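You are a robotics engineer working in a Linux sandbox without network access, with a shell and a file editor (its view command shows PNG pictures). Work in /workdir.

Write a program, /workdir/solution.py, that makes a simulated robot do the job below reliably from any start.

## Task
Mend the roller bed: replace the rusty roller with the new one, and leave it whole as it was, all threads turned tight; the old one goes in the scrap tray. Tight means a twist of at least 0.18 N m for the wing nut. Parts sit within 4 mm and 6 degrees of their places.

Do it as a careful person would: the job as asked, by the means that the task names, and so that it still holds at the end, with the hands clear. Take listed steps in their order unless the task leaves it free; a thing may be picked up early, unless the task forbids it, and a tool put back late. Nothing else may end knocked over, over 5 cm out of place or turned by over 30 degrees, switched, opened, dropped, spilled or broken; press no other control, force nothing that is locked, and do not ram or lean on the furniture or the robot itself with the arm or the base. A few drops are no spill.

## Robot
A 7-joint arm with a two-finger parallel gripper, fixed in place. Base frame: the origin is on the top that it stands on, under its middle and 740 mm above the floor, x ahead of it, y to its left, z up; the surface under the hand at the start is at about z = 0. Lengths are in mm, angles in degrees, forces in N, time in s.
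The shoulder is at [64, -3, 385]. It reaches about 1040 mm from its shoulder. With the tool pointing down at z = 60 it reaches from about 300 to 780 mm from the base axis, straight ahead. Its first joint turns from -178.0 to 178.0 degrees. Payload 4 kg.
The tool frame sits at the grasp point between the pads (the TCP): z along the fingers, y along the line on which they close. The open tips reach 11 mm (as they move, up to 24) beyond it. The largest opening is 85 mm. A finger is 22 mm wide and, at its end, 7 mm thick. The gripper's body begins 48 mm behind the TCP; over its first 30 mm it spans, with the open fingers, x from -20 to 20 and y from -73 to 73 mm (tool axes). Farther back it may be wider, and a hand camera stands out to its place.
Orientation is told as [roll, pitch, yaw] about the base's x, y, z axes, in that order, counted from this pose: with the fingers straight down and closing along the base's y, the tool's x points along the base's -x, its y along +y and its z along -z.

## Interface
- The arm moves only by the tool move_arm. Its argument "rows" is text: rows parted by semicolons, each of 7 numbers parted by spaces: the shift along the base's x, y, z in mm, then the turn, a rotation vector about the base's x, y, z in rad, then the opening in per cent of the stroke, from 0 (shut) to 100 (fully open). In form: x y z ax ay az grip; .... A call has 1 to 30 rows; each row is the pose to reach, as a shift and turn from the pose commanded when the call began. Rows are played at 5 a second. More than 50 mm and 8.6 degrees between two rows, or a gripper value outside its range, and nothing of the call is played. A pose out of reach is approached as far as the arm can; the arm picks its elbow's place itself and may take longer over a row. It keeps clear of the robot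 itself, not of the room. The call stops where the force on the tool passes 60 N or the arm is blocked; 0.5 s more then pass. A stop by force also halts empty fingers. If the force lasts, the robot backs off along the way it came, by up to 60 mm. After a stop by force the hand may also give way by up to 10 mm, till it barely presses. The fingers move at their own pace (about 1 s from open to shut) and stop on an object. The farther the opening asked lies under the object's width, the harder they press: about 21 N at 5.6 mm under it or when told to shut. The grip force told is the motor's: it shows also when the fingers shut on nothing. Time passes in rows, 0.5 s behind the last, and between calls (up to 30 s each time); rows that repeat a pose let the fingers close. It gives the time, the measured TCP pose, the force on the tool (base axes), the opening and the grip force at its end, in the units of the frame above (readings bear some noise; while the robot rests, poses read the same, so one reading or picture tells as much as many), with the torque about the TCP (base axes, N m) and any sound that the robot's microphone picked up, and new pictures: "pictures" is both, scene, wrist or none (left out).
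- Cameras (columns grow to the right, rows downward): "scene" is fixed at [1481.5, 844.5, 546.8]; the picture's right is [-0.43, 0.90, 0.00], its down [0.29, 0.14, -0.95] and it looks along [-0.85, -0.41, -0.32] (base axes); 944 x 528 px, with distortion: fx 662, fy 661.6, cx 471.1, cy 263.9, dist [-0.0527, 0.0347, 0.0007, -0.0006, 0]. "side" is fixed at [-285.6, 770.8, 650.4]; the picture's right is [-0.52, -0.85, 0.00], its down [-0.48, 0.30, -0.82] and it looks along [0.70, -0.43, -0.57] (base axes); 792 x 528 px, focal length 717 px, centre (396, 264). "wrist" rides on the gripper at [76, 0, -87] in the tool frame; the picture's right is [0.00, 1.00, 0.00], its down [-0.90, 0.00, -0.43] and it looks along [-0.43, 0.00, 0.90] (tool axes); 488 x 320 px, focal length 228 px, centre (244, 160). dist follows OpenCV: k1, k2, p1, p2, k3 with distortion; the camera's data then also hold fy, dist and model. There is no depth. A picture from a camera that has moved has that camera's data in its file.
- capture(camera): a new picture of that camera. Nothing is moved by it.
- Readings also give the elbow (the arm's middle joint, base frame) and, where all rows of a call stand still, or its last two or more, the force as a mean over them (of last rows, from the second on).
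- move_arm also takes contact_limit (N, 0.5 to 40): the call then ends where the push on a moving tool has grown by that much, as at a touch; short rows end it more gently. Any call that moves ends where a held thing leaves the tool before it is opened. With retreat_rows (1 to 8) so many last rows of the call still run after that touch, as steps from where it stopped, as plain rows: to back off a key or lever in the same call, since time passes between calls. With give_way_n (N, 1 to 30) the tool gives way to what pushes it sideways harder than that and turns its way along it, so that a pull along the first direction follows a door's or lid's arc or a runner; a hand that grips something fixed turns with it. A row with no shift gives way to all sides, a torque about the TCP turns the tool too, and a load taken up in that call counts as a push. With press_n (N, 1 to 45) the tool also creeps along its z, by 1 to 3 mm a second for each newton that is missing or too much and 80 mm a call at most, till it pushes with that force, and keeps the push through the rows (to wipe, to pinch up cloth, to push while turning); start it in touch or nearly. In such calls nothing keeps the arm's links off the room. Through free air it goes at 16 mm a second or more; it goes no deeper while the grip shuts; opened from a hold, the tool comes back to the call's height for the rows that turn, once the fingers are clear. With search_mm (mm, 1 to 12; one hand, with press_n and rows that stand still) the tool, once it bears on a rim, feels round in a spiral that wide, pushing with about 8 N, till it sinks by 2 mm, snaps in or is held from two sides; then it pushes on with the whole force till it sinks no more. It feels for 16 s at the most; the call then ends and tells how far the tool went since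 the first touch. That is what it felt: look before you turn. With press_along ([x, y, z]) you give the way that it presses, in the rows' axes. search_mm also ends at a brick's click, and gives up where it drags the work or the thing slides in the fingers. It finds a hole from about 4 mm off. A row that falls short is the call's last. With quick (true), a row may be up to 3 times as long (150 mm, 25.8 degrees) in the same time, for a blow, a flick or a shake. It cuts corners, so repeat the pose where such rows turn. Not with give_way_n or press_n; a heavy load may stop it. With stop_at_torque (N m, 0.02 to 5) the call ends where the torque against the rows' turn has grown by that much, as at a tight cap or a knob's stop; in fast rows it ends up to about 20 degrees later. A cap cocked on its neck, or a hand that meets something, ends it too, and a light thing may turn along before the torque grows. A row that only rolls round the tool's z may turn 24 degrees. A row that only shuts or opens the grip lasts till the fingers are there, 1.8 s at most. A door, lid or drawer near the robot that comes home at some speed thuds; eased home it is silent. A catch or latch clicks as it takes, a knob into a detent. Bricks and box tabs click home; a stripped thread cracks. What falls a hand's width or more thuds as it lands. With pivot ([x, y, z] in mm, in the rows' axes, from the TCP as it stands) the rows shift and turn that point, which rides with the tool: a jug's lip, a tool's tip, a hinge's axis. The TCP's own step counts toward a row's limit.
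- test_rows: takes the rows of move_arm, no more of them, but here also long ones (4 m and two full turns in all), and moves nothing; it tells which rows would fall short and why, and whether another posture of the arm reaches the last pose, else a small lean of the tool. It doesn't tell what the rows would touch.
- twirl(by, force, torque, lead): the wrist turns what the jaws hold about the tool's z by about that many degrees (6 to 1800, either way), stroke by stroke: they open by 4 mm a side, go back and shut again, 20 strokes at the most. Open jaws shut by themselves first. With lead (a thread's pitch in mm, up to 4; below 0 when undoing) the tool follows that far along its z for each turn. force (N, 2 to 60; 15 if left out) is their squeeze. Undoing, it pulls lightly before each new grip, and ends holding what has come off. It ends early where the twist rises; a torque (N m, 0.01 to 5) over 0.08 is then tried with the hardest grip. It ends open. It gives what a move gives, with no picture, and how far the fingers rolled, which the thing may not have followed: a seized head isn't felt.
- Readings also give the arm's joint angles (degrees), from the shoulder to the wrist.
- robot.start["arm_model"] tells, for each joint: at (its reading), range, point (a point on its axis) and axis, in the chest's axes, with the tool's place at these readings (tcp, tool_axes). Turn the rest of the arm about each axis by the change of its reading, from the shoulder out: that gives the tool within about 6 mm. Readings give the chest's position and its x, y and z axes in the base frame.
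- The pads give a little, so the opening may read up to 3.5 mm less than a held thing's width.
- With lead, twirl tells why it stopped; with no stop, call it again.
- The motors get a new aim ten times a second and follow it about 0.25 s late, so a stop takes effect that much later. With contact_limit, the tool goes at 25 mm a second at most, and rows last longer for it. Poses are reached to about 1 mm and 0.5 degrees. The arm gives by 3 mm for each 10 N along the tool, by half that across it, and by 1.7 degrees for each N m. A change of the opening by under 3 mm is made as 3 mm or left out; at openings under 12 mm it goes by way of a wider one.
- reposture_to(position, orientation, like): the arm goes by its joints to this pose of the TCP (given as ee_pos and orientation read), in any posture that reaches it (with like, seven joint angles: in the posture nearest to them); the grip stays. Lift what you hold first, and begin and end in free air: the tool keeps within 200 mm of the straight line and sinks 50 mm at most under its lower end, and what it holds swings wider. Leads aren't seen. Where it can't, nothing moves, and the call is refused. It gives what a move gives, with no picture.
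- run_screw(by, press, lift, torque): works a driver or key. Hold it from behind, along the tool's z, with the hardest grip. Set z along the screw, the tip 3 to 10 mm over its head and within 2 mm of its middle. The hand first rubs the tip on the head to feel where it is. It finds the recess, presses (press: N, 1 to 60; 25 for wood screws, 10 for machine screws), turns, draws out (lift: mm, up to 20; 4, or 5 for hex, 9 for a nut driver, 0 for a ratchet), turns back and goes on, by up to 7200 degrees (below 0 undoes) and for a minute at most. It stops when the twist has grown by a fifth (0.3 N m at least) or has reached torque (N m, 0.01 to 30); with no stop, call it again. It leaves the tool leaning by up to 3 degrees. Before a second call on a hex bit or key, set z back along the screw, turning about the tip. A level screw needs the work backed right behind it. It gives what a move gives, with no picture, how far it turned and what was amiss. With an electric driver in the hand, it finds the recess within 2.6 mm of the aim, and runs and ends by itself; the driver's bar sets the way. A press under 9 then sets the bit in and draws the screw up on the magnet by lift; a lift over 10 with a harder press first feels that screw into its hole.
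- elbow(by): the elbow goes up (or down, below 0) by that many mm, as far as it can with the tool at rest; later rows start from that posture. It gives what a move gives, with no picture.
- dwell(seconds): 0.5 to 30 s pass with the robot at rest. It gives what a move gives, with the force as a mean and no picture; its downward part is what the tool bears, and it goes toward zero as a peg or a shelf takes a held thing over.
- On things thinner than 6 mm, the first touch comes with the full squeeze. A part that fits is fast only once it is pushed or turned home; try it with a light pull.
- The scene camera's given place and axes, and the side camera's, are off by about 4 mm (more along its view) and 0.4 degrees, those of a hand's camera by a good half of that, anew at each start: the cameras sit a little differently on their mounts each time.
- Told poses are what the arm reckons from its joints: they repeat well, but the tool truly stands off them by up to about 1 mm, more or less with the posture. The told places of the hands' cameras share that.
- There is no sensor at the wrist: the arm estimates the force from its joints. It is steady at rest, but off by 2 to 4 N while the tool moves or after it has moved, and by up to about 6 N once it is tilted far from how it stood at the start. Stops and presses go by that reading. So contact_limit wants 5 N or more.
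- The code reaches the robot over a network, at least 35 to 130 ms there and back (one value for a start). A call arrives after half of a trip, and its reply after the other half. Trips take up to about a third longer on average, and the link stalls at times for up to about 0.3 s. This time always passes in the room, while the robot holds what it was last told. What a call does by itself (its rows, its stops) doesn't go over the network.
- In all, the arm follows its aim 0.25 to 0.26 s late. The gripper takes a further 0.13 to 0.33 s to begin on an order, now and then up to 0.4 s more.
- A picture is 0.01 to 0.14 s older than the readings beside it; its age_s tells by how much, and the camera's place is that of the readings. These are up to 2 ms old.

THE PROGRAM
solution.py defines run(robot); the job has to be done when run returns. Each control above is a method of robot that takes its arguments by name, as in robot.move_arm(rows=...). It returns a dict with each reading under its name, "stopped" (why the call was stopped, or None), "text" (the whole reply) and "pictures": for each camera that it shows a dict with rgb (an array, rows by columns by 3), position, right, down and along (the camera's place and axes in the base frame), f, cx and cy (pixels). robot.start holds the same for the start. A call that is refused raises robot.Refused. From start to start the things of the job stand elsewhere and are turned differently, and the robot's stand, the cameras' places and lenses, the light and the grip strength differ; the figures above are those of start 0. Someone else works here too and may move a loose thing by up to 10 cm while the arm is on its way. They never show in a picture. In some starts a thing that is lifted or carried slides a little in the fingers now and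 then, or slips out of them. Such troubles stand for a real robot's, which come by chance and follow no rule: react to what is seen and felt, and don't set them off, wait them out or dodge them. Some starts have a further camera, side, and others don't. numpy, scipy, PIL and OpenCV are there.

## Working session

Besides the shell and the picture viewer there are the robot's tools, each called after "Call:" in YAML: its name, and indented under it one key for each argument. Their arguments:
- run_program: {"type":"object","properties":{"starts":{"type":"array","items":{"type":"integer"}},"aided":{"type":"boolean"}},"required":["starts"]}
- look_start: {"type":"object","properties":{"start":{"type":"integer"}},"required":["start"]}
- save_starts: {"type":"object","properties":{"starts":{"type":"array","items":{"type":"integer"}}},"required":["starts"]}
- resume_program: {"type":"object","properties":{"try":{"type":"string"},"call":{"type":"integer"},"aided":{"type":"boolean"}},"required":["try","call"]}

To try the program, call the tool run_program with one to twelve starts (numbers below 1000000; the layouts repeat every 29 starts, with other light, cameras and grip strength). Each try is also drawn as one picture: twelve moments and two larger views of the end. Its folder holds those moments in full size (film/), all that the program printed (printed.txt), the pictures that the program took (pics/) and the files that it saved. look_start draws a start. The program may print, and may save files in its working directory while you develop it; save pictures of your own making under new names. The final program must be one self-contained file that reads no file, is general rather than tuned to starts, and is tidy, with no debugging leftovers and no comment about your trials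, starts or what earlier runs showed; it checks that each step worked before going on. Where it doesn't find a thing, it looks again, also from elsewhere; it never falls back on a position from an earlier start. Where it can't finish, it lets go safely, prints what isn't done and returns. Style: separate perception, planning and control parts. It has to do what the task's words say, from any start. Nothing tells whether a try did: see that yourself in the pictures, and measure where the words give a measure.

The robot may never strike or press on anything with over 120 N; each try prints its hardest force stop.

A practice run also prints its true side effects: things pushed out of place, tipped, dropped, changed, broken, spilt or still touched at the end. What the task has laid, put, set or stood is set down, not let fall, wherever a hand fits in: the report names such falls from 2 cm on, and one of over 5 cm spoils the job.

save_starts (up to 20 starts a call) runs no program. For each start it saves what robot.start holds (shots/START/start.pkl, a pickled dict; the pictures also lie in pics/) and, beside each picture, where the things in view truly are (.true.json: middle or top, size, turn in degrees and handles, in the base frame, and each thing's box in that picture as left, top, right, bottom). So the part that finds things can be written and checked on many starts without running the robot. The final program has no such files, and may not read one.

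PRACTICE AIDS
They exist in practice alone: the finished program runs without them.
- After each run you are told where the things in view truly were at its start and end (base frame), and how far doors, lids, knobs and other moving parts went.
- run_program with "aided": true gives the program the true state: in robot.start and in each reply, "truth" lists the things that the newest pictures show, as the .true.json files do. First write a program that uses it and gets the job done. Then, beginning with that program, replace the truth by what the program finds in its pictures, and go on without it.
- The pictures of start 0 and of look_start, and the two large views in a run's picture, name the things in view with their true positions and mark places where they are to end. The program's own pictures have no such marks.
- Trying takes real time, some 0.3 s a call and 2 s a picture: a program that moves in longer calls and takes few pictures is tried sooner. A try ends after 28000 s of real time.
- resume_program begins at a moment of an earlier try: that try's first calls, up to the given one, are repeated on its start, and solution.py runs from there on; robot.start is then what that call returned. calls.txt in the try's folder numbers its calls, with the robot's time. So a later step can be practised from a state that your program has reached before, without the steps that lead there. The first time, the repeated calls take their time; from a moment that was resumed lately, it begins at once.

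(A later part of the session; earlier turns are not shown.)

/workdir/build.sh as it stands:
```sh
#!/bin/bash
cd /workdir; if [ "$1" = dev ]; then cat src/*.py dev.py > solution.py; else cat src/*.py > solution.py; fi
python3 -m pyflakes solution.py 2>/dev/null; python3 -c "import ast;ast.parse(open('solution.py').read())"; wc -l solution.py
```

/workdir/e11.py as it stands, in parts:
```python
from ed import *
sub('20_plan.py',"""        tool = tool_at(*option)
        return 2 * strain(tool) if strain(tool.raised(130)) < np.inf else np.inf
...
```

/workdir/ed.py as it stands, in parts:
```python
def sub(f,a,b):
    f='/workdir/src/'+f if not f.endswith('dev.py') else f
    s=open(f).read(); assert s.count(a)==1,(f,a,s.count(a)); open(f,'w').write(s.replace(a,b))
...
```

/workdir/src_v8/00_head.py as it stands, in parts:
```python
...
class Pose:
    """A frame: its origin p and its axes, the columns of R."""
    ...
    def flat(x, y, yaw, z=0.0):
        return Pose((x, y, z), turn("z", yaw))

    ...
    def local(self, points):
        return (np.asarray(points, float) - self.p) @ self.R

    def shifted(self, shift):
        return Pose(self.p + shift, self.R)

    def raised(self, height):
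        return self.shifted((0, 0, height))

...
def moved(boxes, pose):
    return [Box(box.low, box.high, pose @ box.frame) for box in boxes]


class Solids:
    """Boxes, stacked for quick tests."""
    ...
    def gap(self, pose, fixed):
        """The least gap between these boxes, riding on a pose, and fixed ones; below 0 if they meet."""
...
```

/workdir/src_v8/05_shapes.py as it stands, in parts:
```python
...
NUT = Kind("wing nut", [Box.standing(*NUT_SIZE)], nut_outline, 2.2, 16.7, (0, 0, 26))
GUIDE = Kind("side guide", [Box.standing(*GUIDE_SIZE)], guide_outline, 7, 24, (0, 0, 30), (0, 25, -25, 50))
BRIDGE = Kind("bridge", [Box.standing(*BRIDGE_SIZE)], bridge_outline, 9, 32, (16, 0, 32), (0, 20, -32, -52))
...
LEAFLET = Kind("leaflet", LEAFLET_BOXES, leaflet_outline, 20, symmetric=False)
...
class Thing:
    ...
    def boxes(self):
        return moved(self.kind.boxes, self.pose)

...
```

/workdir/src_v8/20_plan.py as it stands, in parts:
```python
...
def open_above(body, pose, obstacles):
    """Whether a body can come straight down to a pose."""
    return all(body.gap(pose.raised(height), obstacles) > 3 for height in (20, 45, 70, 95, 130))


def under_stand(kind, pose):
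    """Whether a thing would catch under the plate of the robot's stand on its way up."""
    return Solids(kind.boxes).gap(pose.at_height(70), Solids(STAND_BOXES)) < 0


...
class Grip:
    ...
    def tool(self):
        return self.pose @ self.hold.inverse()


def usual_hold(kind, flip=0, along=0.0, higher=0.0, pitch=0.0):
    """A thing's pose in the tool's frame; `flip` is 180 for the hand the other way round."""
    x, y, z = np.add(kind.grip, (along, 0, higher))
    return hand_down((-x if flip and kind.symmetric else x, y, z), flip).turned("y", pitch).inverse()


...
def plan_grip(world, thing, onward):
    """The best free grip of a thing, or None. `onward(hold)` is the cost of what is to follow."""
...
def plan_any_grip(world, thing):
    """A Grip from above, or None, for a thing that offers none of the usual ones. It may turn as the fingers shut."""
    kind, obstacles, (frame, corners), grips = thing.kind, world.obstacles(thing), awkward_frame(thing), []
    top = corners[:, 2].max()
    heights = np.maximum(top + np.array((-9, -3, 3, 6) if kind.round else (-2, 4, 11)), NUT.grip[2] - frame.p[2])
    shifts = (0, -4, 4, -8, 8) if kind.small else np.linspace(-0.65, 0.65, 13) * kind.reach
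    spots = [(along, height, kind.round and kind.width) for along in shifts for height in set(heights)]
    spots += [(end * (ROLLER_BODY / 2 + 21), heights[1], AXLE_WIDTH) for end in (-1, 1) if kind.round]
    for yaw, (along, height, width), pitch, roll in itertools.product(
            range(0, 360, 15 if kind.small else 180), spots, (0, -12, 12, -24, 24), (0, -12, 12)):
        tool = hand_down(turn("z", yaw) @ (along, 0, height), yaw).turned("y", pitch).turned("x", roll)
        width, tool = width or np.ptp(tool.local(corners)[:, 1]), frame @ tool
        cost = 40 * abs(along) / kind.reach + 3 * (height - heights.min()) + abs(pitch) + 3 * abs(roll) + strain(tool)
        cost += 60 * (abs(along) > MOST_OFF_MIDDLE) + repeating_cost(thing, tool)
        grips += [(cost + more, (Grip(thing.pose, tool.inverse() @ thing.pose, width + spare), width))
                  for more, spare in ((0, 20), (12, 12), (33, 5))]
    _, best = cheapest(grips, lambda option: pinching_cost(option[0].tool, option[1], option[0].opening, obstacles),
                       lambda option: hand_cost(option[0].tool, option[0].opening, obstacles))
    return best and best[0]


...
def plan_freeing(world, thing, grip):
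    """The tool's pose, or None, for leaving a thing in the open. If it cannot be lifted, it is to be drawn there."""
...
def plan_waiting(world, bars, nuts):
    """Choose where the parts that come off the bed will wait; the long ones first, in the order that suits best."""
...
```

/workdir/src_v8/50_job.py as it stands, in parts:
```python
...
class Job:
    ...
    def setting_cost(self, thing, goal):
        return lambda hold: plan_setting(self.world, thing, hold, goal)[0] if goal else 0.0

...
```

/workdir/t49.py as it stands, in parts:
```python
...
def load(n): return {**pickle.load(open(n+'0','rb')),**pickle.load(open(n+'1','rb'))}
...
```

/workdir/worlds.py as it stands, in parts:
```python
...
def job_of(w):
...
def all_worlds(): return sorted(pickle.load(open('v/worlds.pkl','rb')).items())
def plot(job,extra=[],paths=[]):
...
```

```bash
cd /workdir && cat t62.py; grep -h "still_there.*False" runs/0[5-6]*/log.txt | sed 's/.*ERR//' | tr -d '[]' | awk '{d=sqrt($1*$1+$2*$2); if (d>20) printf "%.0f/%s ", d,$5}' | fold -w 200
```

```text
from worlds import *
import worlds
worlds.build()
W=dict(all_worlds()); job=job_of(W[206]); w=job.world
E=lambda p,r:Pose(np.array(p,float),Rotation.from_euler('xyz',r,degrees=True).as_matrix())
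job.nuts[0].pose=E((545.8,303,0),(0,0,135)); job.nuts[1].pose=E((369.8,583,0),(0,0,45)); job.bridge.pose=E((257.8,471,0),(0,0,45))
g=job.guides[0]
g.kind=TOPPLED[GUIDE][0]; g.pose=E((236.6,406.1,0),(0,0,45.3))
t=time.time(); grip=plan_any_grip(w,g); print('grip',grip and (g.pose.local(grip.tool.p),grip.opening,grip.tool.tilt),time.time()-t)
ex=[]
if grip:
    t=time.time(); end=plan_freeing(w,g,grip); print('end',end and end.p,time.time()-t, can_lift(g,grip))
    ex=moved(hand_boxes(grip.opening),grip.tool)+(moved(g.kind.boxes,end@grip.hold) if end else [])
cv2.imwrite('v/a0.png',cv2.resize(plot(job,ex),None,fx=2,fy=2))
kind, obstacles, (frame, corners) = g.kind, w.obstacles(g), awkward_frame(g)
tool = (frame.inverse() @ grip.tool).raised(-corners[:, 2].min() - kind.lying_z)
riding, start = Solids(hand_boxes(grip.opening) + moved(kind.boxes, grip.hold)), grip.tool.raised(3)
least = min(riding.gap(start, obstacles), 2) - 0.5
print('least %.1f'%least)
holds = [(abs(along), usual_hold(kind, flip, along)) for flip in (0, 180) for along in kind.shifts]
for sh in range(-150,1,10):
    m=frame((sh,0,0)); pose=Pose.flat(m[0],m[1],frame.yaw,0)
    a=strain(pose@tool); b=under_stand(kind,pose); h=hand_cost(pose @ tool, grip.opening, obstacles); r=retaking_cost(w, kind, pose, obstacles, holds)
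    way=line(start,(pose@tool).raised(3),8); mm=min(riding.gap(at,obstacles) for at in way)
    print(sh,'strain %.0f'%a,b,'hand %.0f retake %.0f way %.1f'%(h,r,mm))
59/8.0 52/-5.9 62/0.2 63/-0.1 61/0.2 59/0.6 91/-6.9 59/1.1 71/14.6 68/0.2 66/-0.7 54/0.3 77/0.6 31/-59.5 72/-1.6 69/-0.2 76/1.8 20/-89.0 30/-0.4 68/-78.1 66/-5.0 24/-38.7 99/0.3 58/-1.3 86/-0.2 43/1.0
 86/-28.1 30/-0.0 52/-2.7 20/0.5 72/-3.2 71/-0.1 61/0.3 50/2.5 31/-0.1 29/-1.5 59/1.4 98/-0.7 
```

```bash
cd /workdir && cat > t81.py <<'EOF'
from worlds import *
import lib,multiprocessing as mp
def retrieve(job,t,log=None):
    w=job.world
    for k in range(5):
        grip=lib.plan_grip(w,t,job.setting_cost(t,t.seat))
        if grip is not None and not under_stand(t.kind,t.pose): return k
        g=lib.plan_any_grip(w,t)
        end=g and lib.plan_freeing(w,t,g)
        if isinstance(end,tuple): g,end=end
        if end is None: return k if grip else (-1 if g else -2)
        p=end@g.hold; t.pose=Pose.flat(p.p[0],p.p[1],p.yaw)
        if log is not None: log.append((t.pose,g))
    return -3
def one(item):
    s,wd=item; job=job_of(wd); w=job.world; rng=np.random.default_rng(s)
    try: lib.plan_waiting(w,job.guides+[job.bridge],job.nuts)
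    except Trouble: return s,None
    parts=job.guides+[job.bridge]+job.nuts
    for t in parts: t.pose=t.parking
    job.new.pose=job.new.seat; job.rusty.pose=job.tray.pose.raised(23); out=[]
    for i,t in enumerate(parts):
        home=t.parking
        for a in np.arange(0,360,30)+rng.uniform(0,30):
            r=rng.uniform(50,100); t.pose=home.shifted((r*np.cos(np.radians(a)),r*np.sin(np.radians(a)),0)); t.tried=()
            if Solids(t.kind.boxes).gap(t.pose,Solids(w.boxes(t)))<2 or w.bench.at(w.bench.edge,t.pose.p[None])[0]<15: continue
            at=t.pose; out.append((i,t.kind.name,at.p.copy(),at.yaw,retrieve(job,t)))
        t.pose=t.seat; t.parking=None
    return s,out
if __name__=='__main__':
    W=[x for x in all_worlds() if x[0]>=int(sys.argv[2])]
    R=dict(mp.Pool(2).map(one,W,1)); pickle.dump(R,open('v/mc_%s.pkl'%sys.argv[1],'wb'))
    import collections
    c=collections.Counter((o[1],o[4]) for out in R.values() if out for o in out)
    for k in sorted(c): print(k,c[k])
    print({s:[(o[0],o[4]) for o in out if o[4]<0] for s,out in R.items() if out and any(o[4]<0 for o in out)},[s for s in R if R[s] is None])
EOF
export OMP_NUM_THREADS=1 OPENBLAS_NUM_THREADS=1; time python3 t81.py base 200
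```

```text
Still running in the background as job /tmp/bash_jobs.1000/1035feda4e18 (pid 20127).
```

```bash
cat /tmp/bash_jobs.1000/1035feda4e18/std*
```

```text
real	17m20.296s
user	33m16.956s
sys	0m17.049s
('bridge', -2) 11
('bridge', 0) 246
('bridge', 1) 37
('side guide', -2) 12
('side guide', -1) 5
('side guide', 0) 392
('side guide', 1) 94
('wing nut', -2) 105
('wing nut', 0) 536
('wing nut', 1) 75
{200: [(3, -2)], 201: [(3, -2)], 202: [(3, -2)], 203: [(3, -2), (3, -2), (3, -2)], 204: [(3, -2)], 205: [(3, -2)], 206: [(2, -2), (3, -2), (4, -2), (4, -2)], 207: [(3, -2), (4, -2)], 208: [(0, -2), (0, -1), (2, -2), (2, -2), (2, -2), (4, -2)], 209: [(3, -2), (4, -2)], 212: [(3, -2)], 213: [(3, -2)], 214: [(2, -2), (2, -2), (3, -2), (4, -2), (4, -2)], 215: [(0, -2), (0, -2), (3, -2)], 216: [(4, -2), (4, -2)], 217: [(3, -2), (4, -2)], 218: [(3, -2), (4, -2), (4, -2)], 219: [(0, -1), (3, -2), (3, -2), (4, -2)], 220: [(3, -2), (3, -2), (4, -2), (4, -2)], 221: [(4, -2), (4, -2)], 222: [(4, -2)], 223: [(3, -2), (4, -2)], 225: [(4, -2)], 226: [(0, -2), (0, -2), (3, -2)], 228: [(0, -2)], 229: [(3, -2)], 230: [(3, -2), (3, -2)], 231: [(3, -2), (3, -2), (4, -2)], 232: [(3, -2), (3, -2)], 233: [(3, -2), (3, -2), (4, -2), (4, -2), (4, -2)], 234: [(1, -2), (4, -2)], 235: [(3, -2), (4, -2)], 236: [(3, -2), (3, -2)], 237: [(0, -2), (2, -2)], 239: [(3, -2)], 240: [(3, -2)], 241: [(3, -2)], 242: [(3, -2), (3, -2)], 243: [(3, -2), (4, -2), (4, -2)], 244: [(3, -2), (4, -2)], 245: [(0, -2), (4, -2)], 246: [(3, -2), (4, -2)], 247: [(3, -2), (3, -2)], 248: [(3, -2), (4, -2)], 249: [(3, -2), (3, -2)], 250: [(2, -2)], 251: [(4, -2), (4, -2)], 252: [(3, -2)], 253: [(4, -2)], 254: [(3, -2)], 255: [(0, -2), (3, -2)], 256: [(3, -2), (4, -2)], 257: [(4, -2)], 258: [(2, -2), (3, -2)], 259: [(0, -2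), (4, -2), (4, -2), (4, -2), (4, -2), (4, -2)], 260: [(3, -2), (3, -2), (4, -2)], 261: [(3, -2), (3, -2), (4, -2)], 262: [(0, -1), (0, -1), (1, -2)], 263: [(2, -2), (2, -2)], 264: [(3, -2)], 265: [(3, -2), (3, -2), (4, -2)], 279: [(0, -1)]} []
```

```bash
cd /workdir && cat > t82.py <<'EOF'
from worlds import *
import collections
R=pickle.load(open('v/mc_%s.pkl'%sys.argv[1],'rb')); W=dict(all_worlds()); C=collections.Counter(); ims=[]
for s,out in R.items():
    job=job_of(W[s]); w=job.world; ex=[]
    for i,name,p,yaw,r in out:
        kind={'side guide':GUIDE,'bridge':BRIDGE,'wing nut':NUT}[name]; pose=Pose.flat(p[0],p[1],yaw); body=Solids(kind.boxes)
        l=w.bed.local(p); leaf=[t for t in w.things if t.kind is LEAFLET]
        if abs(l[0])<150 and abs(l[1])<95: why='in bed'
        elif under_stand(kind,pose): why='under stand'
        elif leaf and not open_above(body,pose,Solids(leaf[0].boxes)): why='under leaflet'
        elif np.all(np.abs(job.tray.pose.local(p))[:2]<(130,65)): why='in tray'
        else: why='open'
        C[name,why,r>=0]+=1
        if r<0 and why in('open','under stand'): ex+=moved(kind.boxes,pose)
    if ex: ims.append((s,cv2.putText(plot(job,ex),str(s),(5,20),0,.7,(0,0,0),2)))
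for k in sorted(C): print(k,C[k])
print([s for s,_ in ims]); ims=[i for _,i in ims][int(sys.argv[2]):][:12]; ims+=[ims[0]*0]*(12-len(ims))
cv2.imwrite('v/a0.png',np.vstack([np.hstack(ims[i:i+3]) for i in range(0,12,3)]))
EOF
python3 t82.py base 0
```

```text
('bridge', 'open', False) 2
('bridge', 'open', True) 261
('bridge', 'under leaflet', False) 8
('bridge', 'under stand', False) 1
('bridge', 'under stand', True) 22
('side guide', 'open', False) 5
('side guide', 'open', True) 451
('side guide', 'under leaflet', False) 9
('side guide', 'under leaflet', True) 2
('side guide', 'under stand', False) 3
('side guide', 'under stand', True) 33
('wing nut', 'in bed', False) 54
('wing nut', 'open', False) 15
('wing nut', 'open', True) 609
('wing nut', 'under leaflet', False) 36
('wing nut', 'under leaflet', True) 2
[203, 207, 208, 217, 219, 232, 233, 234, 237, 245, 246, 259, 261, 262, 263, 279]
```

View /workdir/v/a0.png

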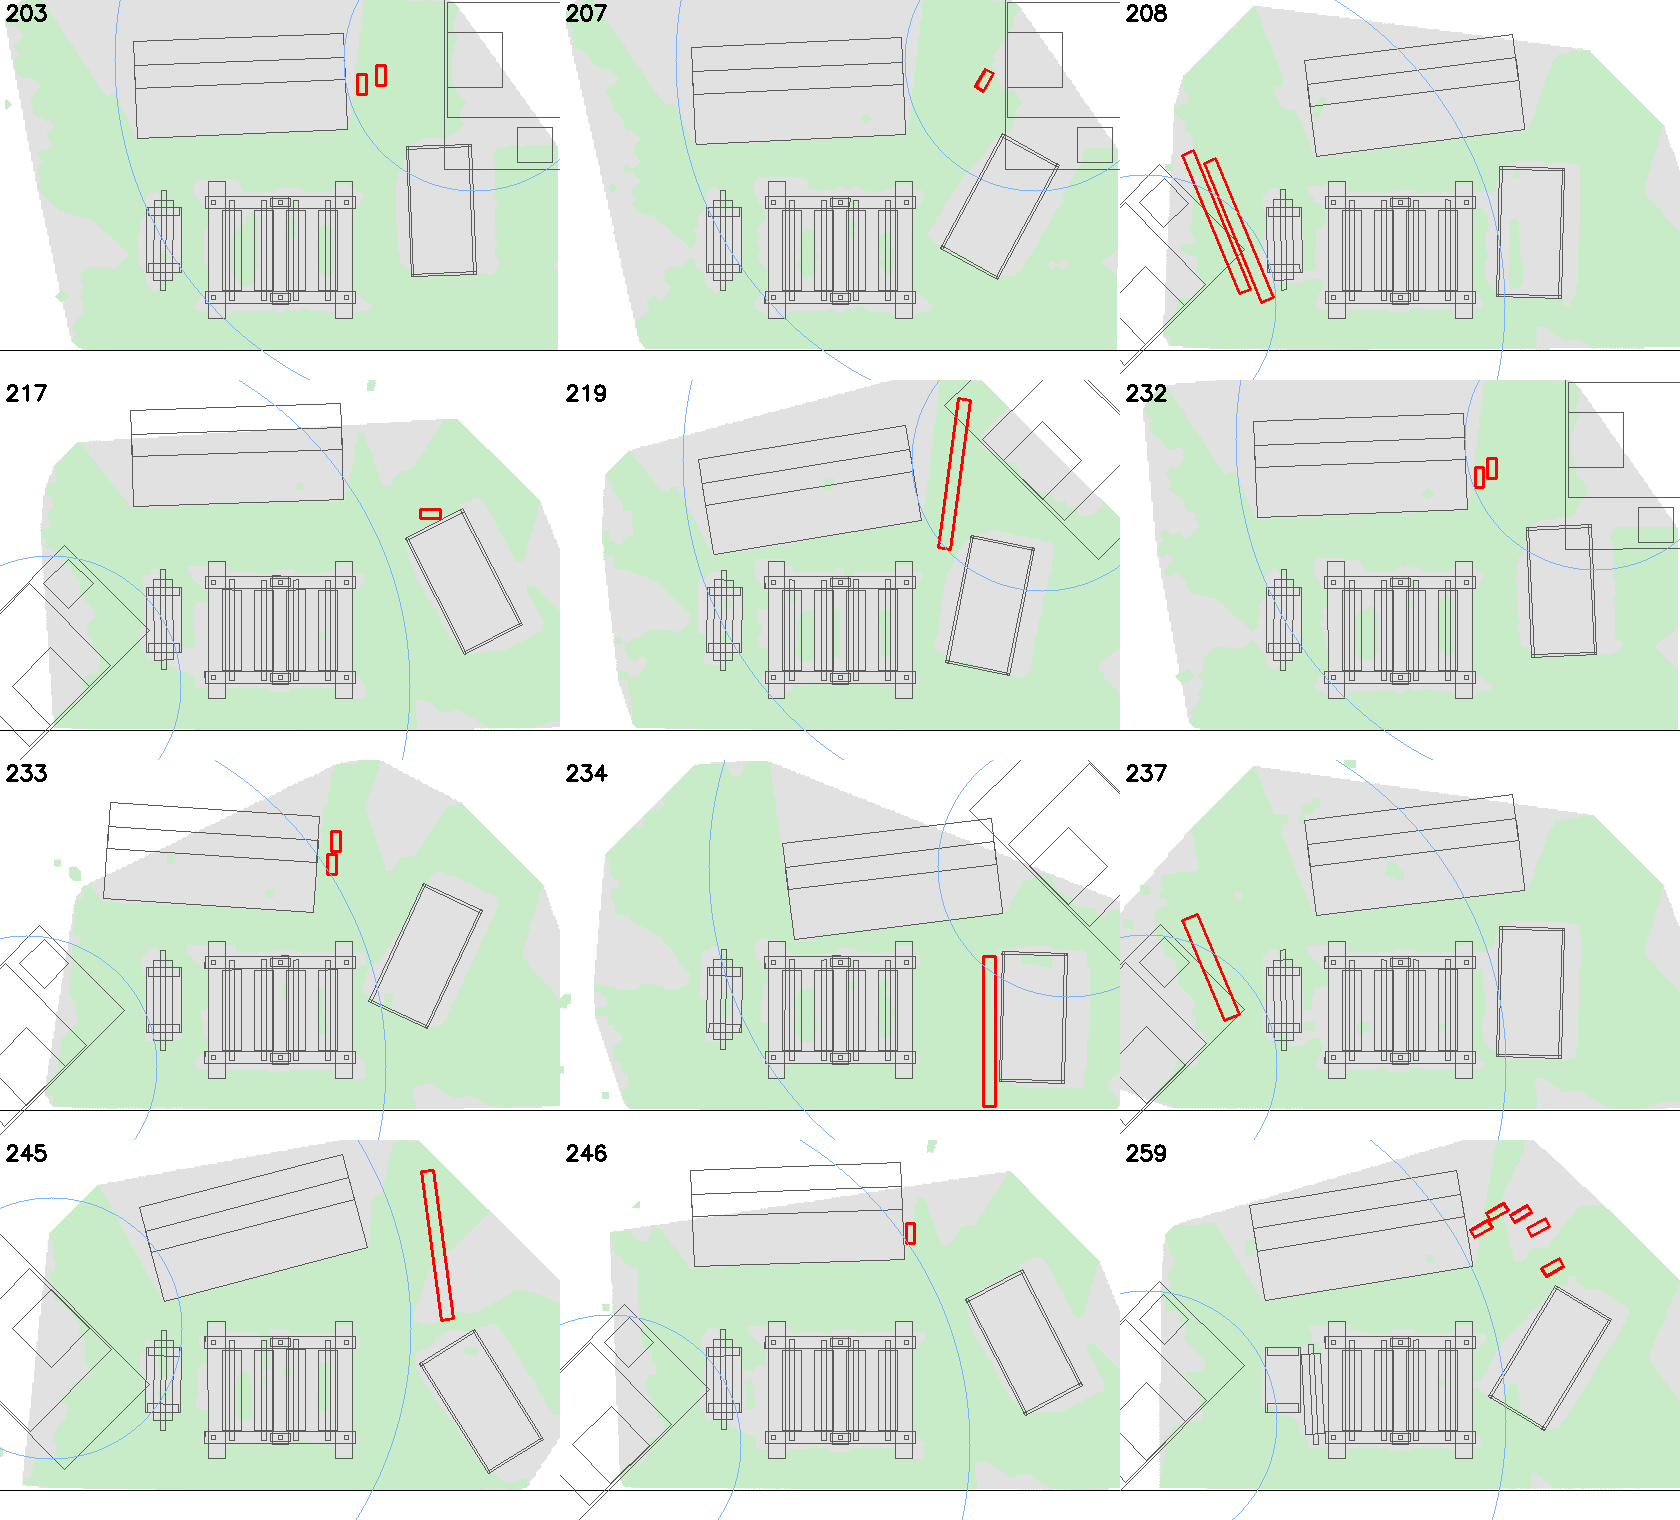

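```bash
cd /workdir && cat > t83.py <<'EOF'
from t81 import *
def state(s,i):
    job=job_of(W[s]); w=job.world
    if s not in PK:
        lib.plan_waiting(w,job.guides+[job.bridge],job.nuts); PK[s]=[(t.parking.p,t.parking.R) for t in job.guides+[job.bridge]+job.nuts]
    parts=job.guides+[job.bridge]+job.nuts
    for k,t in enumerate(parts):
        t.parking=Pose(*PK[s][k]) if k>=i else None; t.pose=t.parking or t.seat
    job.new.pose=job.new.seat; job.rusty.pose=job.tray.pose.raised(23)
    return job,parts[i]
W=dict(all_worlds()); PK=pickle.load(open('v/pk.pkl','rb')) if os.path.exists('v/pk.pkl') else {}
def cases(name='base'):
    R=pickle.load(open('v/mc_%s.pkl'%name,'rb'))
    for s,out in R.items():
        for i,name,p,yaw,r in out:
            if r>=0: continue
            job=job_of(W[s]); w=job.world
            kind={'side guide':GUIDE,'bridge':BRIDGE,'wing nut':NUT}[name]; pose=Pose.flat(p[0],p[1],yaw); body=Solids(kind.boxes)
            l=w.bed.local(p); leaf=[t for t in w.things if t.kind is LEAFLET]
            if abs(l[0])<150 and abs(l[1])<95: continue
            if not under_stand(kind,pose) and leaf and not open_above(body,pose,Solids(leaf[0].boxes)): continue
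            yield s,i,pose,r
def do(c):
    s,i,pose,r=c; job,t=state(s,i); t.pose=pose; t0=time.time(); log=[]; k=retrieve(job,t,log)
    return '%d/%d %s was %d now %d (%.0fs) %s'%(s,i,pose.p[:2],r,k,time.time()-t0,[(p.p[:2].round().tolist(),round(180-g.tool.tilt),round(g.pose.local(g.tool.p)[0])) for p,g in log])
if __name__=='__main__':
    C=list(cases())
    for s in {c[0] for c in C}-set(PK): state(s,0)
    pickle.dump(PK,open('v/pk.pkl','wb'))
    print('\n'.join(mp.Pool(2).map(do,C,1)))
EOF
cat > e13.py <<'EOF'
from ed import *
sub('20_plan.py','''    holds = [(abs(along), usual_hold(kind, flip, along)) for flip in (0, 180) for along in kind.shifts]

    def place_cost''','''    holds = [(abs(along) + 5 * abs(pitch), usual_hold(kind, flip, along, pitch=pitch))
             for flip in (0, 180) for along in kind.shifts for pitch in (0, -20, 20)]

    def place_cost''')
sub('20_plan.py','spots, (0, -12, 12, -24, 24), (0, -12, 12)):','spots, (0, -12, 12, -24, 24, -36, 36), (0, -12, 12)):')
EOF
PYTHONPATH=. python3 e13.py; export OMP_NUM_THREADS=1 OPENBLAS_NUM_THREADS=1; time python3 t83.py
```

```text
203/3 [248.  31.] was -2 now 1 (3s) [([274.0, 172.0], 36, 0)]
203/3 [286.  49.] was -2 now -2 (6s) []
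207/3 [161.  41.] was -2 now 1 (5s) [([266.0, 205.0], 38, 0)]
208/0 [ 41. 217.] was -2 now -2 (1s) []
208/0 [ 85. 237.] was -1 now -1 (1s) []
217/4 [355. 781.] was -2 now -2 (1s) []
219/0 [ 203. -107.] was -1 now -1 (2s) []
232/3 [267.  57.] was -2 now 1 (7s) [([275.0, 172.0], 38, 4)]
232/3 [292.  75.] was -2 now -2 (6s) []
233/4 [179. 756.] was -2 now -2 (4s) []
233/4 [206. 718.] was -2 now -2 (5s) []
234/1 [404. 123.] was -2 now -2 (1s) []
237/2 [ 13. 229.] was -2 now -2 (1s) []
245/0 [ 724. -430.] was -2 now -2 (0s) []
246/4 [183. 723.] was -2 now -2 (3s) []
259/4 [417. 792.] was -2 now 1 (3s) [([334.0, 643.0], 36, -7)]
259/4 [341. 829.] was -2 now 1 (3s) [([334.0, 643.0], 36, 0)]
259/4 [297. 823.] was -2 now 1 (3s) [([342.0, 643.0], 38, 6)]
259/4 [261. 792.] was -2 now -2 (2s) []
259/4 [262. 746.] was -2 now -2 (3s) []
261/3 [301.  52.] was -2 now -2 (4s) []
262/0 [314. 807.] was -1 now 1 (3s) [([331.0, 782.0], 36, -49)]
262/0 [267. 803.] was -1 now 1 (2s) [([307.0, 758.0], 17, -65)]
263/2 [385. 101.] was -2 now -2 (1s) []
263/2 [353.  66.] was -2 now -2 (1s) []
279/0 [ 760. -494.] was -1 now 1 (3s) [([698.0, -432.0], 38, 16)]
real	7m0.205s
user	7m24.302s
sys	0m5.675s
```

```bash
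cd /workdir && awk 'length>120{print FILENAME": "FNR}' src/*.py; ./build.sh dev
```

```text
2539 solution.py
```

Call:
run_program:
  starts: [262,266,267,268,270,271,272,273,274,275,276,277]
  aided: true

```text
start 262: the program ran to its end; ended at 1047 s after 557 calls; force stops 0; side effects: none; picture: runs/068_start262/film.png
truly, at the start (base frame, mm): roller middle [271.0, 371.0, 47.0], turned 45.0 degrees; roller middle [317.0, 416.0, 47.0], turned 45.0 degrees; new roller middle [161.0, 288.0, 27.0], turned 45.0 degrees; roller middle [407.0, 506.0, 47.0], turned 45.0 degrees; side guide middle [407.0, 371.0, 68.0], turned 45.0 degrees; side guide middle [272.0, 506.0, 68.0], turned 45.0 degrees; gauge bridge middle [339.0, 438.0, 97.0], turned 45.0 degrees; wing nut middle [407.0, 371.0, 123.0], turned 45.0 degrees; wing nut middle [272.0, 506.0, 123.0], turned 45.0 degrees; rusty roller middle [362.0, 461.0, 47.0], turned 45.0 degrees; bed scrap top [469.0, 721.0, 4.0], turned 20.0 degrees
truly, at the end (base frame, mm): roller middle [271.0, 371.0, 47.0], turned 45.0 degrees; roller middle [317.0, 416.0, 47.0], turned 45.0 degrees; new roller middle [363.0, 461.0, 47.0], turned 45.0 degrees; roller middle [407.0, 506.0, 47.0], turned 45.0 degrees; side guide middle [407.0, 372.0, 68.0], turned 45.0 degrees; side guide middle [272.0, 507.0, 68.0], turned 45.0 degrees; gauge bridge middle [339.0, 439.0, 97.0], turned 45.0 degrees; wing nut middle [407.0, 371.0, 123.0], turned -86.0 degrees; wing nut middle [272.0, 506.0, 123.0], turned 115.0 degrees; rusty roller middle [461.0, 718.0, 23.0], turned 21.0 degrees; bed scrap top [469.0, 721.0, 4.0], turned 20.0 degrees; leaflet middle [27.0, 558.0, 133.0], turned 41.0 degrees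; scrap tray middle [469.0, 721.0, 20.0], turned 20.0 degrees
The roller bed is mended.
DROP side guide i #238 z183; back #238; locate side guide #240; back #555 calls 558 t 1046.8

start 266: the program ran to its end; ended at 979 s after 548 calls; force stops 0; side effects: none; picture: runs/068_start266/film.png
truly, at the start (base frame, mm): roller middle [271.0, 371.0, 47.0], turned 45.0 degrees; roller middle [317.0, 416.0, 47.0], turned 45.0 degrees; new roller middle [161.0, 288.0, 27.0], turned 45.0 degrees; roller middle [407.0, 506.0, 47.0], turned 45.0 degrees; side guide middle [407.0, 371.0, 68.0], turned 45.0 degrees; side guide middle [272.0, 506.0, 68.0], turned 45.0 degrees; gauge bridge middle [339.0, 438.0, 97.0], turned 45.0 degrees; wing nut middle [407.0, 371.0, 123.0], turned 45.0 degrees; wing nut middle [272.0, 506.0, 123.0], turned 45.0 degrees; rusty roller middle [362.0, 461.0, 47.0], turned 45.0 degrees; bed scrap top [498.0, 649.0, 4.0], turned 44.0 degrees; leaflet middle [142.0, 677.0, 133.0], turned 52.0 degrees
truly, at the end (base frame, mm): roller middle [271.0, 371.0, 47.0], turned 45.0 degrees; roller middle [317.0, 416.0, 47.0], turned 45.0 degrees; new roller middle [363.0, 461.0, 47.0], turned 45.0 degrees; roller middle [407.0, 506.0, 47.0], turned 45.0 degrees; side guide middle [407.0, 372.0, 68.0], turned 45.0 degrees; side guide middle [273.0, 506.0, 68.0], turned 45.0 degrees; gauge bridge middle [340.0, 439.0, 97.0], turned 45.0 degrees; wing nut middle [407.0, 371.0, 123.0], turned -63.0 degrees; wing nut middle [272.0, 506.0, 123.0], turned 110.0 degrees; rusty roller middle [498.0, 648.0, 23.0], turned 44.0 degrees; bed scrap top [498.0, 649.0, 4.0], turned 44.0 degrees; leaflet middle [142.0, 677.0, 133.0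], turned 52.0 degrees; scrap tray middle [498.0, 649.0, 20.0], turned 44.0 degrees
The roller bed is mended.
back #546 calls 549 t 979.0

start 267: the program ran to its end; ended at 923 s after 529 calls; force stops 0; side effects: none; picture: runs/068_start267/film.png
truly, at the start (base frame, mm): roller middle [236.0, 335.0, 47.0], turned 45.0 degrees; roller middle [281.0, 380.0, 47.0], turned 45.0 degrees; new roller middle [126.0, 253.0, 27.0], turned 45.0 degrees; roller middle [372.0, 471.0, 47.0], turned 45.0 degrees; side guide middle [371.0, 336.0, 68.0], turned 45.0 degrees; side guide middle [237.0, 470.0, 68.0], turned 45.0 degrees; gauge bridge middle [304.0, 403.0, 97.0], turned 45.0 degrees; wing nut middle [371.0, 336.0, 123.0], turned 45.0 degrees; wing nut middle [237.0, 470.0, 123.0], turned 45.0 degrees; rusty roller middle [327.0, 426.0, 47.0], turned 45.0 degrees; bed scrap top [436.0, 699.0, 4.0], turned 33.0 degrees
truly, at the end (base frame, mm): roller middle [236.0, 335.0, 47.0], turned 45.0 degrees; roller middle [281.0, 380.0, 47.0], turned 45.0 degrees; new roller middle [327.0, 425.0, 47.0], turned 45.0 degrees; roller middle [372.0, 471.0, 47.0], turned 45.0 degrees; side guide middle [371.0, 336.0, 68.0], turned 45.0 degrees; side guide middle [237.0, 471.0, 68.0], turned 45.0 degrees; gauge bridge middle [305.0, 404.0, 97.0], turned 45.0 degrees; wing nut middle [371.0, 336.0, 123.0], turned -104.0 degrees; wing nut middle [237.0, 470.0, 123.0], turned 119.0 degrees; rusty roller middle [435.0, 698.0, 23.0], turned 33.0 degrees; bed scrap top [436.0, 699.0, 4.0], turned 33.0 degrees; leaflet middle [-7.0, 624.0, 133.0], turned 48.0 degrees; scrap tray middle [436.0, 699.0, 20.0], turned 33.0 degrees
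The roller bed is mended.
back #527 calls 530 t 922.7

start 268: the program ran to its end; ended at 1067 s after 574 calls; force stops 0; side effects: none; picture: runs/068_start268/film.png
truly, at the start (base frame, mm): roller middle [655.0, -117.0, 47.0], turned 135.0 degrees; roller middle [610.0, -72.0, 47.0], turned 135.0 degrees; new roller middle [737.0, -228.0, 27.0], turned 135.0 degrees; roller middle [519.0, 19.0, 47.0], turned 135.0 degrees; side guide middle [654.0, 18.0, 68.0], turned 135.0 degrees; side guide middle [520.0, -116.0, 68.0], turned 135.0 degrees; gauge bridge middle [587.0, -49.0, 97.0], turned 135.0 degrees; wing nut middle [654.0, 18.0, 123.0], turned 135.0 degrees; wing nut middle [520.0, -116.0, 123.0], turned 135.0 degrees; rusty roller middle [564.0, -27.0, 47.0], turned 135.0 degrees; bed scrap top [317.0, 143.0, 4.0], turned 144.0 degrees; leaflet middle [293.0, -245.0, 133.0], turned 138.0 degrees; scrap tray middle [317.0, 143.0, 20.0], turned 144.0 degrees
truly, at the end (base frame, mm): roller middle [655.0, -117.0, 47.0], turned 135.0 degrees; roller middle [610.0, -72.0, 47.0], turned 135.0 degrees; new roller middle [565.0, -25.0, 47.0], turned 135.0 degrees; roller middle [519.0, 19.0, 47.0], turned 135.0 degrees; side guide middle [655.0, 17.0, 68.0], turned 135.0 degrees; side guide middle [521.0, -117.0, 68.0], turned 135.0 degrees; gauge bridge middle [587.0, -49.0, 97.0], turned 135.0 degrees; wing nut middle [654.0, 18.0, 123.0], turned -126.0 degrees; wing nut middle [520.0, -116.0, 123.0], turned -145.0 degrees; rusty roller middle [315.0, 145.0, 23.0], turned 144.0 degrees; bed scrap top [317.0, 143.0, 4.0], turned 144.0 degrees; leaflet middle [293.0, -245.0, 133.0], turned 138.0 degrees; scrap tray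 middle [317.0, 143.0, 20.0], turned 144.0 degrees
The roller bed is mended.
back #572 calls 575 t 1066.6

start 270: the program ran to its end; ended at 1010 s after 533 calls; force stops 0; side effects: none; picture: runs/068_start270/film.png
truly, at the start (base frame, mm): roller middle [454.0, -80.0, 47.0], turned 0.0 degrees; roller middle [518.0, -80.0, 47.0], turned 0.0 degrees; new roller middle [477.0, 92.0, 19.0], turned -106.0 degrees; roller middle [646.0, -80.0, 47.0], turned 0.0 degrees; side guide middle [550.0, -175.0, 68.0], turned 0.0 degrees; side guide middle [550.0, 15.0, 68.0], turned 0.0 degrees; gauge bridge middle [550.0, -80.0, 97.0], turned 0.0 degrees; wing nut middle [550.0, -175.0, 123.0], turned 0.0 degrees; wing nut middle [550.0, 15.0, 123.0], turned 0.0 degrees; rusty roller middle [582.0, -80.0, 47.0], turned 0.0 degrees; bed scrap top [934.0, 36.0, 4.0], turned 18.0 degrees; leaflet middle [601.0, 289.0, 133.0], turned 3.0 degrees
truly, at the end (base frame, mm): roller middle [454.0, -80.0, 47.0], turned 0.0 degrees; roller middle [518.0, -80.0, 47.0], turned 0.0 degrees; new roller middle [582.0, -80.0, 47.0], turned -180.0 degrees; roller middle [646.0, -80.0, 47.0], turned 0.0 degrees; side guide middle [551.0, -175.0, 68.0], turned 0.0 degrees; side guide middle [551.0, 15.0, 68.0], turned 0.0 degrees; gauge bridge middle [551.0, -79.0, 97.0], turned 0.0 degrees; wing nut middle [550.0, -175.0, 123.0], turned -172.0 degrees; wing nut middle [550.0, 15.0, 123.0], turned 58.0 degrees; rusty roller middle [975.0, 48.0, 23.0], turned 18.0 degrees; bed scrap top [934.0, 36.0, 4.0], turned 18.0 degrees; leaflet middle [601.0, 289.0, 133.0], turned 3.0 degrees
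The roller bed is mended.
back #270; locate rusty roller #271; back #531 calls 534 t 1010.3

start 271: the program ran to its end; ended at 979 s after 542 calls; force stops 0; side effects: none; picture: runs/068_start271/film.png
truly, at the start (base frame, mm): roller middle [726.0, -188.0, 47.0], turned 135.0 degrees; roller middle [680.0, -143.0, 47.0], turned 135.0 degrees; new roller middle [808.0, -298.0, 27.0], turned 135.0 degrees; roller middle [590.0, -52.0, 47.0], turned 135.0 degrees; side guide middle [725.0, -53.0, 68.0], turned 135.0 degrees; side guide middle [591.0, -187.0, 68.0], turned 135.0 degrees; gauge bridge middle [658.0, -120.0, 97.0], turned 135.0 degrees; wing nut middle [725.0, -53.0, 123.0], turned 135.0 degrees; wing nut middle [591.0, -187.0, 123.0], turned 135.0 degrees; rusty roller middle [635.0, -97.0, 47.0], turned 135.0 degrees; bed scrap top [299.0, 85.0, 4.0], turned 143.0 degrees; scrap tray middle [299.0, 85.0, 20.0], turned 143.0 degrees
truly, at the end (base frame, mm): roller middle [726.0, -188.0, 47.0], turned 135.0 degrees; roller middle [680.0, -143.0, 47.0], turned 135.0 degrees; new roller middle [636.0, -96.0, 47.0], turned -45.0 degrees; roller middle [590.0, -52.0, 47.0], turned 135.0 degrees; side guide middle [725.0, -53.0, 68.0], turned 135.0 degrees; side guide middle [590.0, -187.0, 68.0], turned 135.0 degrees; gauge bridge middle [659.0, -120.0, 97.0], turned 135.0 degrees; wing nut middle [725.0, -53.0, 123.0], turned -133.0 degrees; wing nut middle [591.0, -187.0, 123.0], turned -140.0 degrees; rusty roller middle [298.0, 85.0, 23.0], turned 143.0 degrees; bed scrap top [299.0, 85.0, 4.0], turned 143.0 degrees; leaflet middle [442.0, -287.0, 133.0], turned 142.0 degrees
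The roller bed is mended.
back #540 calls 543 t 978.7

start 272: the program ran to its end; ended at 961 s after 528 calls; force stops 0; side effects: none; picture: runs/068_start272/film.png
truly, at the start (base frame, mm): roller middle [307.0, 335.0, 47.0], turned 45.0 degrees; roller middle [352.0, 380.0, 47.0], turned 45.0 degrees; new roller middle [196.0, 253.0, 27.0], turned 45.0 degrees; roller middle [443.0, 471.0, 47.0], turned 45.0 degrees; side guide middle [442.0, 336.0, 68.0], turned 45.0 degrees; side guide middle [308.0, 470.0, 68.0], turned 45.0 degrees; gauge bridge middle [375.0, 403.0, 97.0], turned 45.0 degrees; wing nut middle [442.0, 336.0, 123.0], turned 45.0 degrees; wing nut middle [307.0, 470.0, 123.0], turned 45.0 degrees; rusty roller middle [397.0, 426.0, 47.0], turned 45.0 degrees; bed scrap top [590.0, 699.0, 4.0], turned 26.0 degrees; leaflet middle [57.0, 528.0, 133.0], turned 50.0 degrees
truly, at the end (base frame, mm): roller middle [307.0, 335.0, 47.0], turned 45.0 degrees; roller middle [352.0, 380.0, 47.0], turned 45.0 degrees; new roller middle [398.0, 426.0, 47.0], turned 45.0 degrees; roller middle [443.0, 471.0, 47.0], turned 45.0 degrees; side guide middle [442.0, 337.0, 68.0], turned 45.0 degrees; side guide middle [308.0, 472.0, 68.0], turned 45.0 degrees; gauge bridge middle [375.0, 403.0, 97.0], turned 45.0 degrees; wing nut middle [442.0, 336.0, 123.0], turned -88.0 degrees; wing nut middle [307.0, 470.0, 123.0], turned 106.0 degrees; rusty roller middle [597.0, 694.0, 23.0], turned 28.0 degrees; bed scrap top [590.0, 699.0, 4.0], turned 26.0 degrees; leaflet middle [57.0, 528.0, 133.0], turned 50.0 degrees; scrap tray middle [590.0, 699.0, 20.0], turned 26.0 degrees
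The roller bed is mended.
back #258; locate rusty roller #259; back #526 calls 529 t 961.0

start 273: the program ran to its end; ended at 1009 s after 545 calls; force stops 0; side effects: none; picture: runs/068_start273/film.png
truly, at the start (base frame, mm): roller middle [454.0, 70.0, 47.0], turned 0.0 degrees; roller middle [518.0, 70.0, 47.0], turned 0.0 degrees; new roller middle [374.0, 157.0, 19.0], turned 15.0 degrees; roller middle [646.0, 70.0, 47.0], turned 0.0 degrees; side guide middle [550.0, -25.0, 68.0], turned 0.0 degrees; side guide middle [550.0, 165.0, 68.0], turned 0.0 degrees; gauge bridge middle [550.0, 70.0, 97.0], turned 0.0 degrees; wing nut middle [550.0, -25.0, 123.0], turned 0.0 degrees; wing nut middle [550.0, 165.0, 123.0], turned 0.0 degrees; rusty roller middle [582.0, 70.0, 47.0], turned 0.0 degrees; bed scrap top [796.0, 95.0, 4.0], turned -1.0 degrees
truly, at the end (base frame, mm): roller middle [454.0, 70.0, 47.0], turned 0.0 degrees; roller middle [518.0, 70.0, 47.0], turned 0.0 degrees; new roller middle [582.0, 70.0, 47.0], turned 0.0 degrees; roller middle [646.0, 70.0, 47.0], turned 0.0 degrees; side guide middle [551.0, -26.0, 68.0], turned 0.0 degrees; side guide middle [551.0, 165.0, 68.0], turned 0.0 degrees; gauge bridge middle [551.0, 70.0, 97.0], turned 0.0 degrees; wing nut middle [550.0, -25.0, 123.0], turned -92.0 degrees; wing nut middle [550.0, 165.0, 123.0], turned 66.0 degrees; rusty roller middle [796.0, 95.0, 23.0], turned -1.0 degrees; bed scrap top [796.0, 95.0, 4.0], turned -1.0 degrees; leaflet middle [635.0, 392.0, 133.0], turned 7.0 degrees; scrap tray middle [796.0, 95.0, 20.0], turned -1.0 degrees
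The roller bed is mended.
back #543 calls 546 t 1008.5

start 274: the program ran to its end; ended at 1044 s after 560 calls; force stops 0; side effects: none; picture: runs/068_start274/film.png
truly, at the start (base frame, mm): roller middle [229.0, -342.0, 47.0], turned -45.0 degrees; roller middle [274.0, -387.0, 47.0], turned -45.0 degrees; new roller middle [147.0, -232.0, 27.0], turned -45.0 degrees; roller middle [365.0, -478.0, 47.0], turned -45.0 degrees; side guide middle [230.0, -477.0, 68.0], turned -45.0 degrees; side guide middle [364.0, -343.0, 68.0], turned -45.0 degrees; gauge bridge middle [297.0, -410.0, 97.0], turned -45.0 degrees; wing nut middle [230.0, -477.0, 123.0], turned -45.0 degrees; wing nut middle [364.0, -343.0, 123.0], turned -45.0 degrees; rusty roller middle [320.0, -433.0, 47.0], turned -45.0 degrees; bed scrap top [565.0, -712.0, 4.0], turned -13.0 degrees; leaflet middle [488.0, -144.0, 133.0], turned -30.0 degrees
truly, at the end (base frame, mm): roller middle [229.0, -342.0, 47.0], turned -45.0 degrees; roller middle [274.0, -387.0, 47.0], turned -45.0 degrees; new roller middle [320.0, -433.0, 47.0], turned 135.0 degrees; roller middle [365.0, -478.0, 47.0], turned -45.0 degrees; side guide middle [230.0, -478.0, 68.0], turned -45.0 degrees; side guide middle [365.0, -344.0, 68.0], turned -45.0 degrees; gauge bridge middle [297.0, -411.0, 97.0], turned -45.0 degrees; wing nut middle [230.0, -477.0, 123.0], turned 139.0 degrees; wing nut middle [364.0, -343.0, 123.0], turned -2.0 degrees; rusty roller middle [567.0, -710.0, 23.0], turned 165.0 degrees; bed scrap top [565.0, -712.0, 4.0], turned -13.0 degrees
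The roller bed is mended.
back #273; locate rusty roller #274; back #459; locate wing nut #460; back #558 calls 561 t 1043.6

start 275: the program ran to its end; ended at 1073 s after 602 calls; force stops 0; side effects: none; picture: runs/068_start275/film.png
truly, at the start (base frame, mm): roller middle [236.0, 335.0, 47.0], turned 45.0 degrees; roller middle [281.0, 380.0, 47.0], turned 45.0 degrees; new roller middle [125.0, 253.0, 27.0], turned 45.0 degrees; roller middle [372.0, 471.0, 47.0], turned 45.0 degrees; side guide middle [371.0, 336.0, 68.0], turned 45.0 degrees; side guide middle [237.0, 470.0, 68.0], turned 45.0 degrees; gauge bridge middle [304.0, 403.0, 97.0], turned 45.0 degrees; wing nut middle [371.0, 336.0, 123.0], turned 45.0 degrees; wing nut middle [237.0, 470.0, 123.0], turned 45.0 degrees; rusty roller middle [327.0, 426.0, 47.0], turned 45.0 degrees; bed scrap top [496.0, 731.0, 4.0], turned 72.0 degrees; leaflet middle [-3.0, 588.0, 133.0], turned 47.0 degrees
truly, at the end (base frame, mm): roller middle [236.0, 335.0, 47.0], turned 45.0 degrees; roller middle [281.0, 380.0, 47.0], turned 45.0 degrees; new roller middle [327.0, 425.0, 47.0], turned 45.0 degrees; roller middle [372.0, 471.0, 47.0], turned 45.0 degrees; side guide middle [372.0, 336.0, 68.0], turned 45.0 degrees; side guide middle [237.0, 471.0, 68.0], turned 45.0 degrees; gauge bridge middle [304.0, 404.0, 97.0], turned 45.0 degrees; wing nut middle [371.0, 336.0, 123.0], turned -108.0 degrees; wing nut middle [237.0, 470.0, 123.0], turned 116.0 degrees; rusty roller middle [501.0, 754.0, 23.0], turned 74.0 degrees; bed scrap top [496.0, 731.0, 4.0], turned 72.0 degrees; leaflet middle [-3.0, 588.0, 133.0], turned 47.0 degrees; scrap tray middle [496.0, 731.0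, 20.0], turned 72.0 degrees
The roller bed is mended.
back #266; locate rusty roller #267; back #363; locate bridge #364; back #388; locate bridge #389; back #600 calls 603 t 1072.6

start 276: the program ran to its end; ended at 962 s after 538 calls; force stops 0; side effects: none; picture: runs/068_start276/film.png
truly, at the start (base frame, mm): roller middle [201.0, 300.0, 47.0], turned 45.0 degrees; roller middle [246.0, 345.0, 47.0], turned 45.0 degrees; new roller middle [66.0, 435.0, 19.0], turned -23.0 degrees; roller middle [337.0, 436.0, 47.0], turned 45.0 degrees; side guide middle [336.0, 301.0, 68.0], turned 45.0 degrees; side guide middle [202.0, 435.0, 68.0], turned 45.0 degrees; gauge bridge middle [269.0, 368.0, 97.0], turned 45.0 degrees; wing nut middle [336.0, 301.0, 123.0], turned 45.0 degrees; wing nut middle [202.0, 435.0, 123.0], turned 45.0 degrees; rusty roller middle [291.0, 390.0, 47.0], turned 45.0 degrees; bed scrap top [414.0, 637.0, 4.0], turned 28.0 degrees
truly, at the end (base frame, mm): roller middle [201.0, 300.0, 47.0], turned 45.0 degrees; roller middle [246.0, 345.0, 47.0], turned 45.0 degrees; new roller middle [291.0, 390.0, 47.0], turned 45.0 degrees; roller middle [337.0, 436.0, 47.0], turned 45.0 degrees; side guide middle [336.0, 301.0, 68.0], turned 45.0 degrees; side guide middle [201.0, 435.0, 68.0], turned 45.0 degrees; gauge bridge middle [269.0, 367.0, 97.0], turned 45.0 degrees; wing nut middle [336.0, 301.0, 123.0], turned -92.0 degrees; wing nut middle [202.0, 435.0, 123.0], turned 121.0 degrees; rusty roller middle [413.0, 636.0, 23.0], turned 28.0 degrees; bed scrap top [414.0, 637.0, 4.0], turned 28.0 degrees; leaflet middle [35.0, 671.0, 133.0], turned 45.0 degrees; scrap tray middle [414.0, 637.0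, 20.0], turned 28.0 degrees
The roller bed is mended.
back #536 calls 539 t 961.7

start 277: the program ran to its end; ended at 978 s after 531 calls; force stops 0; side effects: none; picture: runs/068_start277/film.png
truly, at the start (base frame, mm): roller middle [655.0, -117.0, 47.0], turned 135.0 degrees; roller middle [610.0, -72.0, 47.0], turned 135.0 degrees; new roller middle [737.0, -228.0, 27.0], turned 135.0 degrees; roller middle [519.0, 19.0, 47.0], turned 135.0 degrees; side guide middle [654.0, 18.0, 68.0], turned 135.0 degrees; side guide middle [520.0, -116.0, 68.0], turned 135.0 degrees; gauge bridge middle [587.0, -49.0, 97.0], turned 135.0 degrees; wing nut middle [654.0, 18.0, 123.0], turned 135.0 degrees; wing nut middle [520.0, -116.0, 123.0], turned 135.0 degrees; rusty roller middle [564.0, -27.0, 47.0], turned 135.0 degrees; bed scrap top [340.0, 127.0, 4.0], turned 124.0 degrees; scrap tray middle [340.0, 127.0, 20.0], turned 124.0 degrees
truly, at the end (base frame, mm): roller middle [655.0, -117.0, 47.0], turned 135.0 degrees; roller middle [610.0, -72.0, 47.0], turned 135.0 degrees; new roller middle [565.0, -25.0, 47.0], turned 135.0 degrees; roller middle [519.0, 19.0, 47.0], turned 135.0 degrees; side guide middle [655.0, 18.0, 68.0], turned 135.0 degrees; side guide middle [520.0, -117.0, 68.0], turned 135.0 degrees; gauge bridge middle [587.0, -49.0, 97.0], turned 135.0 degrees; wing nut middle [654.0, 18.0, 123.0], turned -134.0 degrees; wing nut middle [520.0, -116.0, 123.0], turned 23.0 degrees; rusty roller middle [341.0, 126.0, 23.0], turned 124.0 degrees; bed scrap top [340.0, 127.0, 4.0], turned 124.0 degrees; leaflet middle [432.0, -290.0, 133.0], turned 144.0 degrees; scrap tray middle [340.0, 127.0, 20.0], turned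 124.0 degrees
The roller bed is mended.
back #529 calls 532 t 977.6
```

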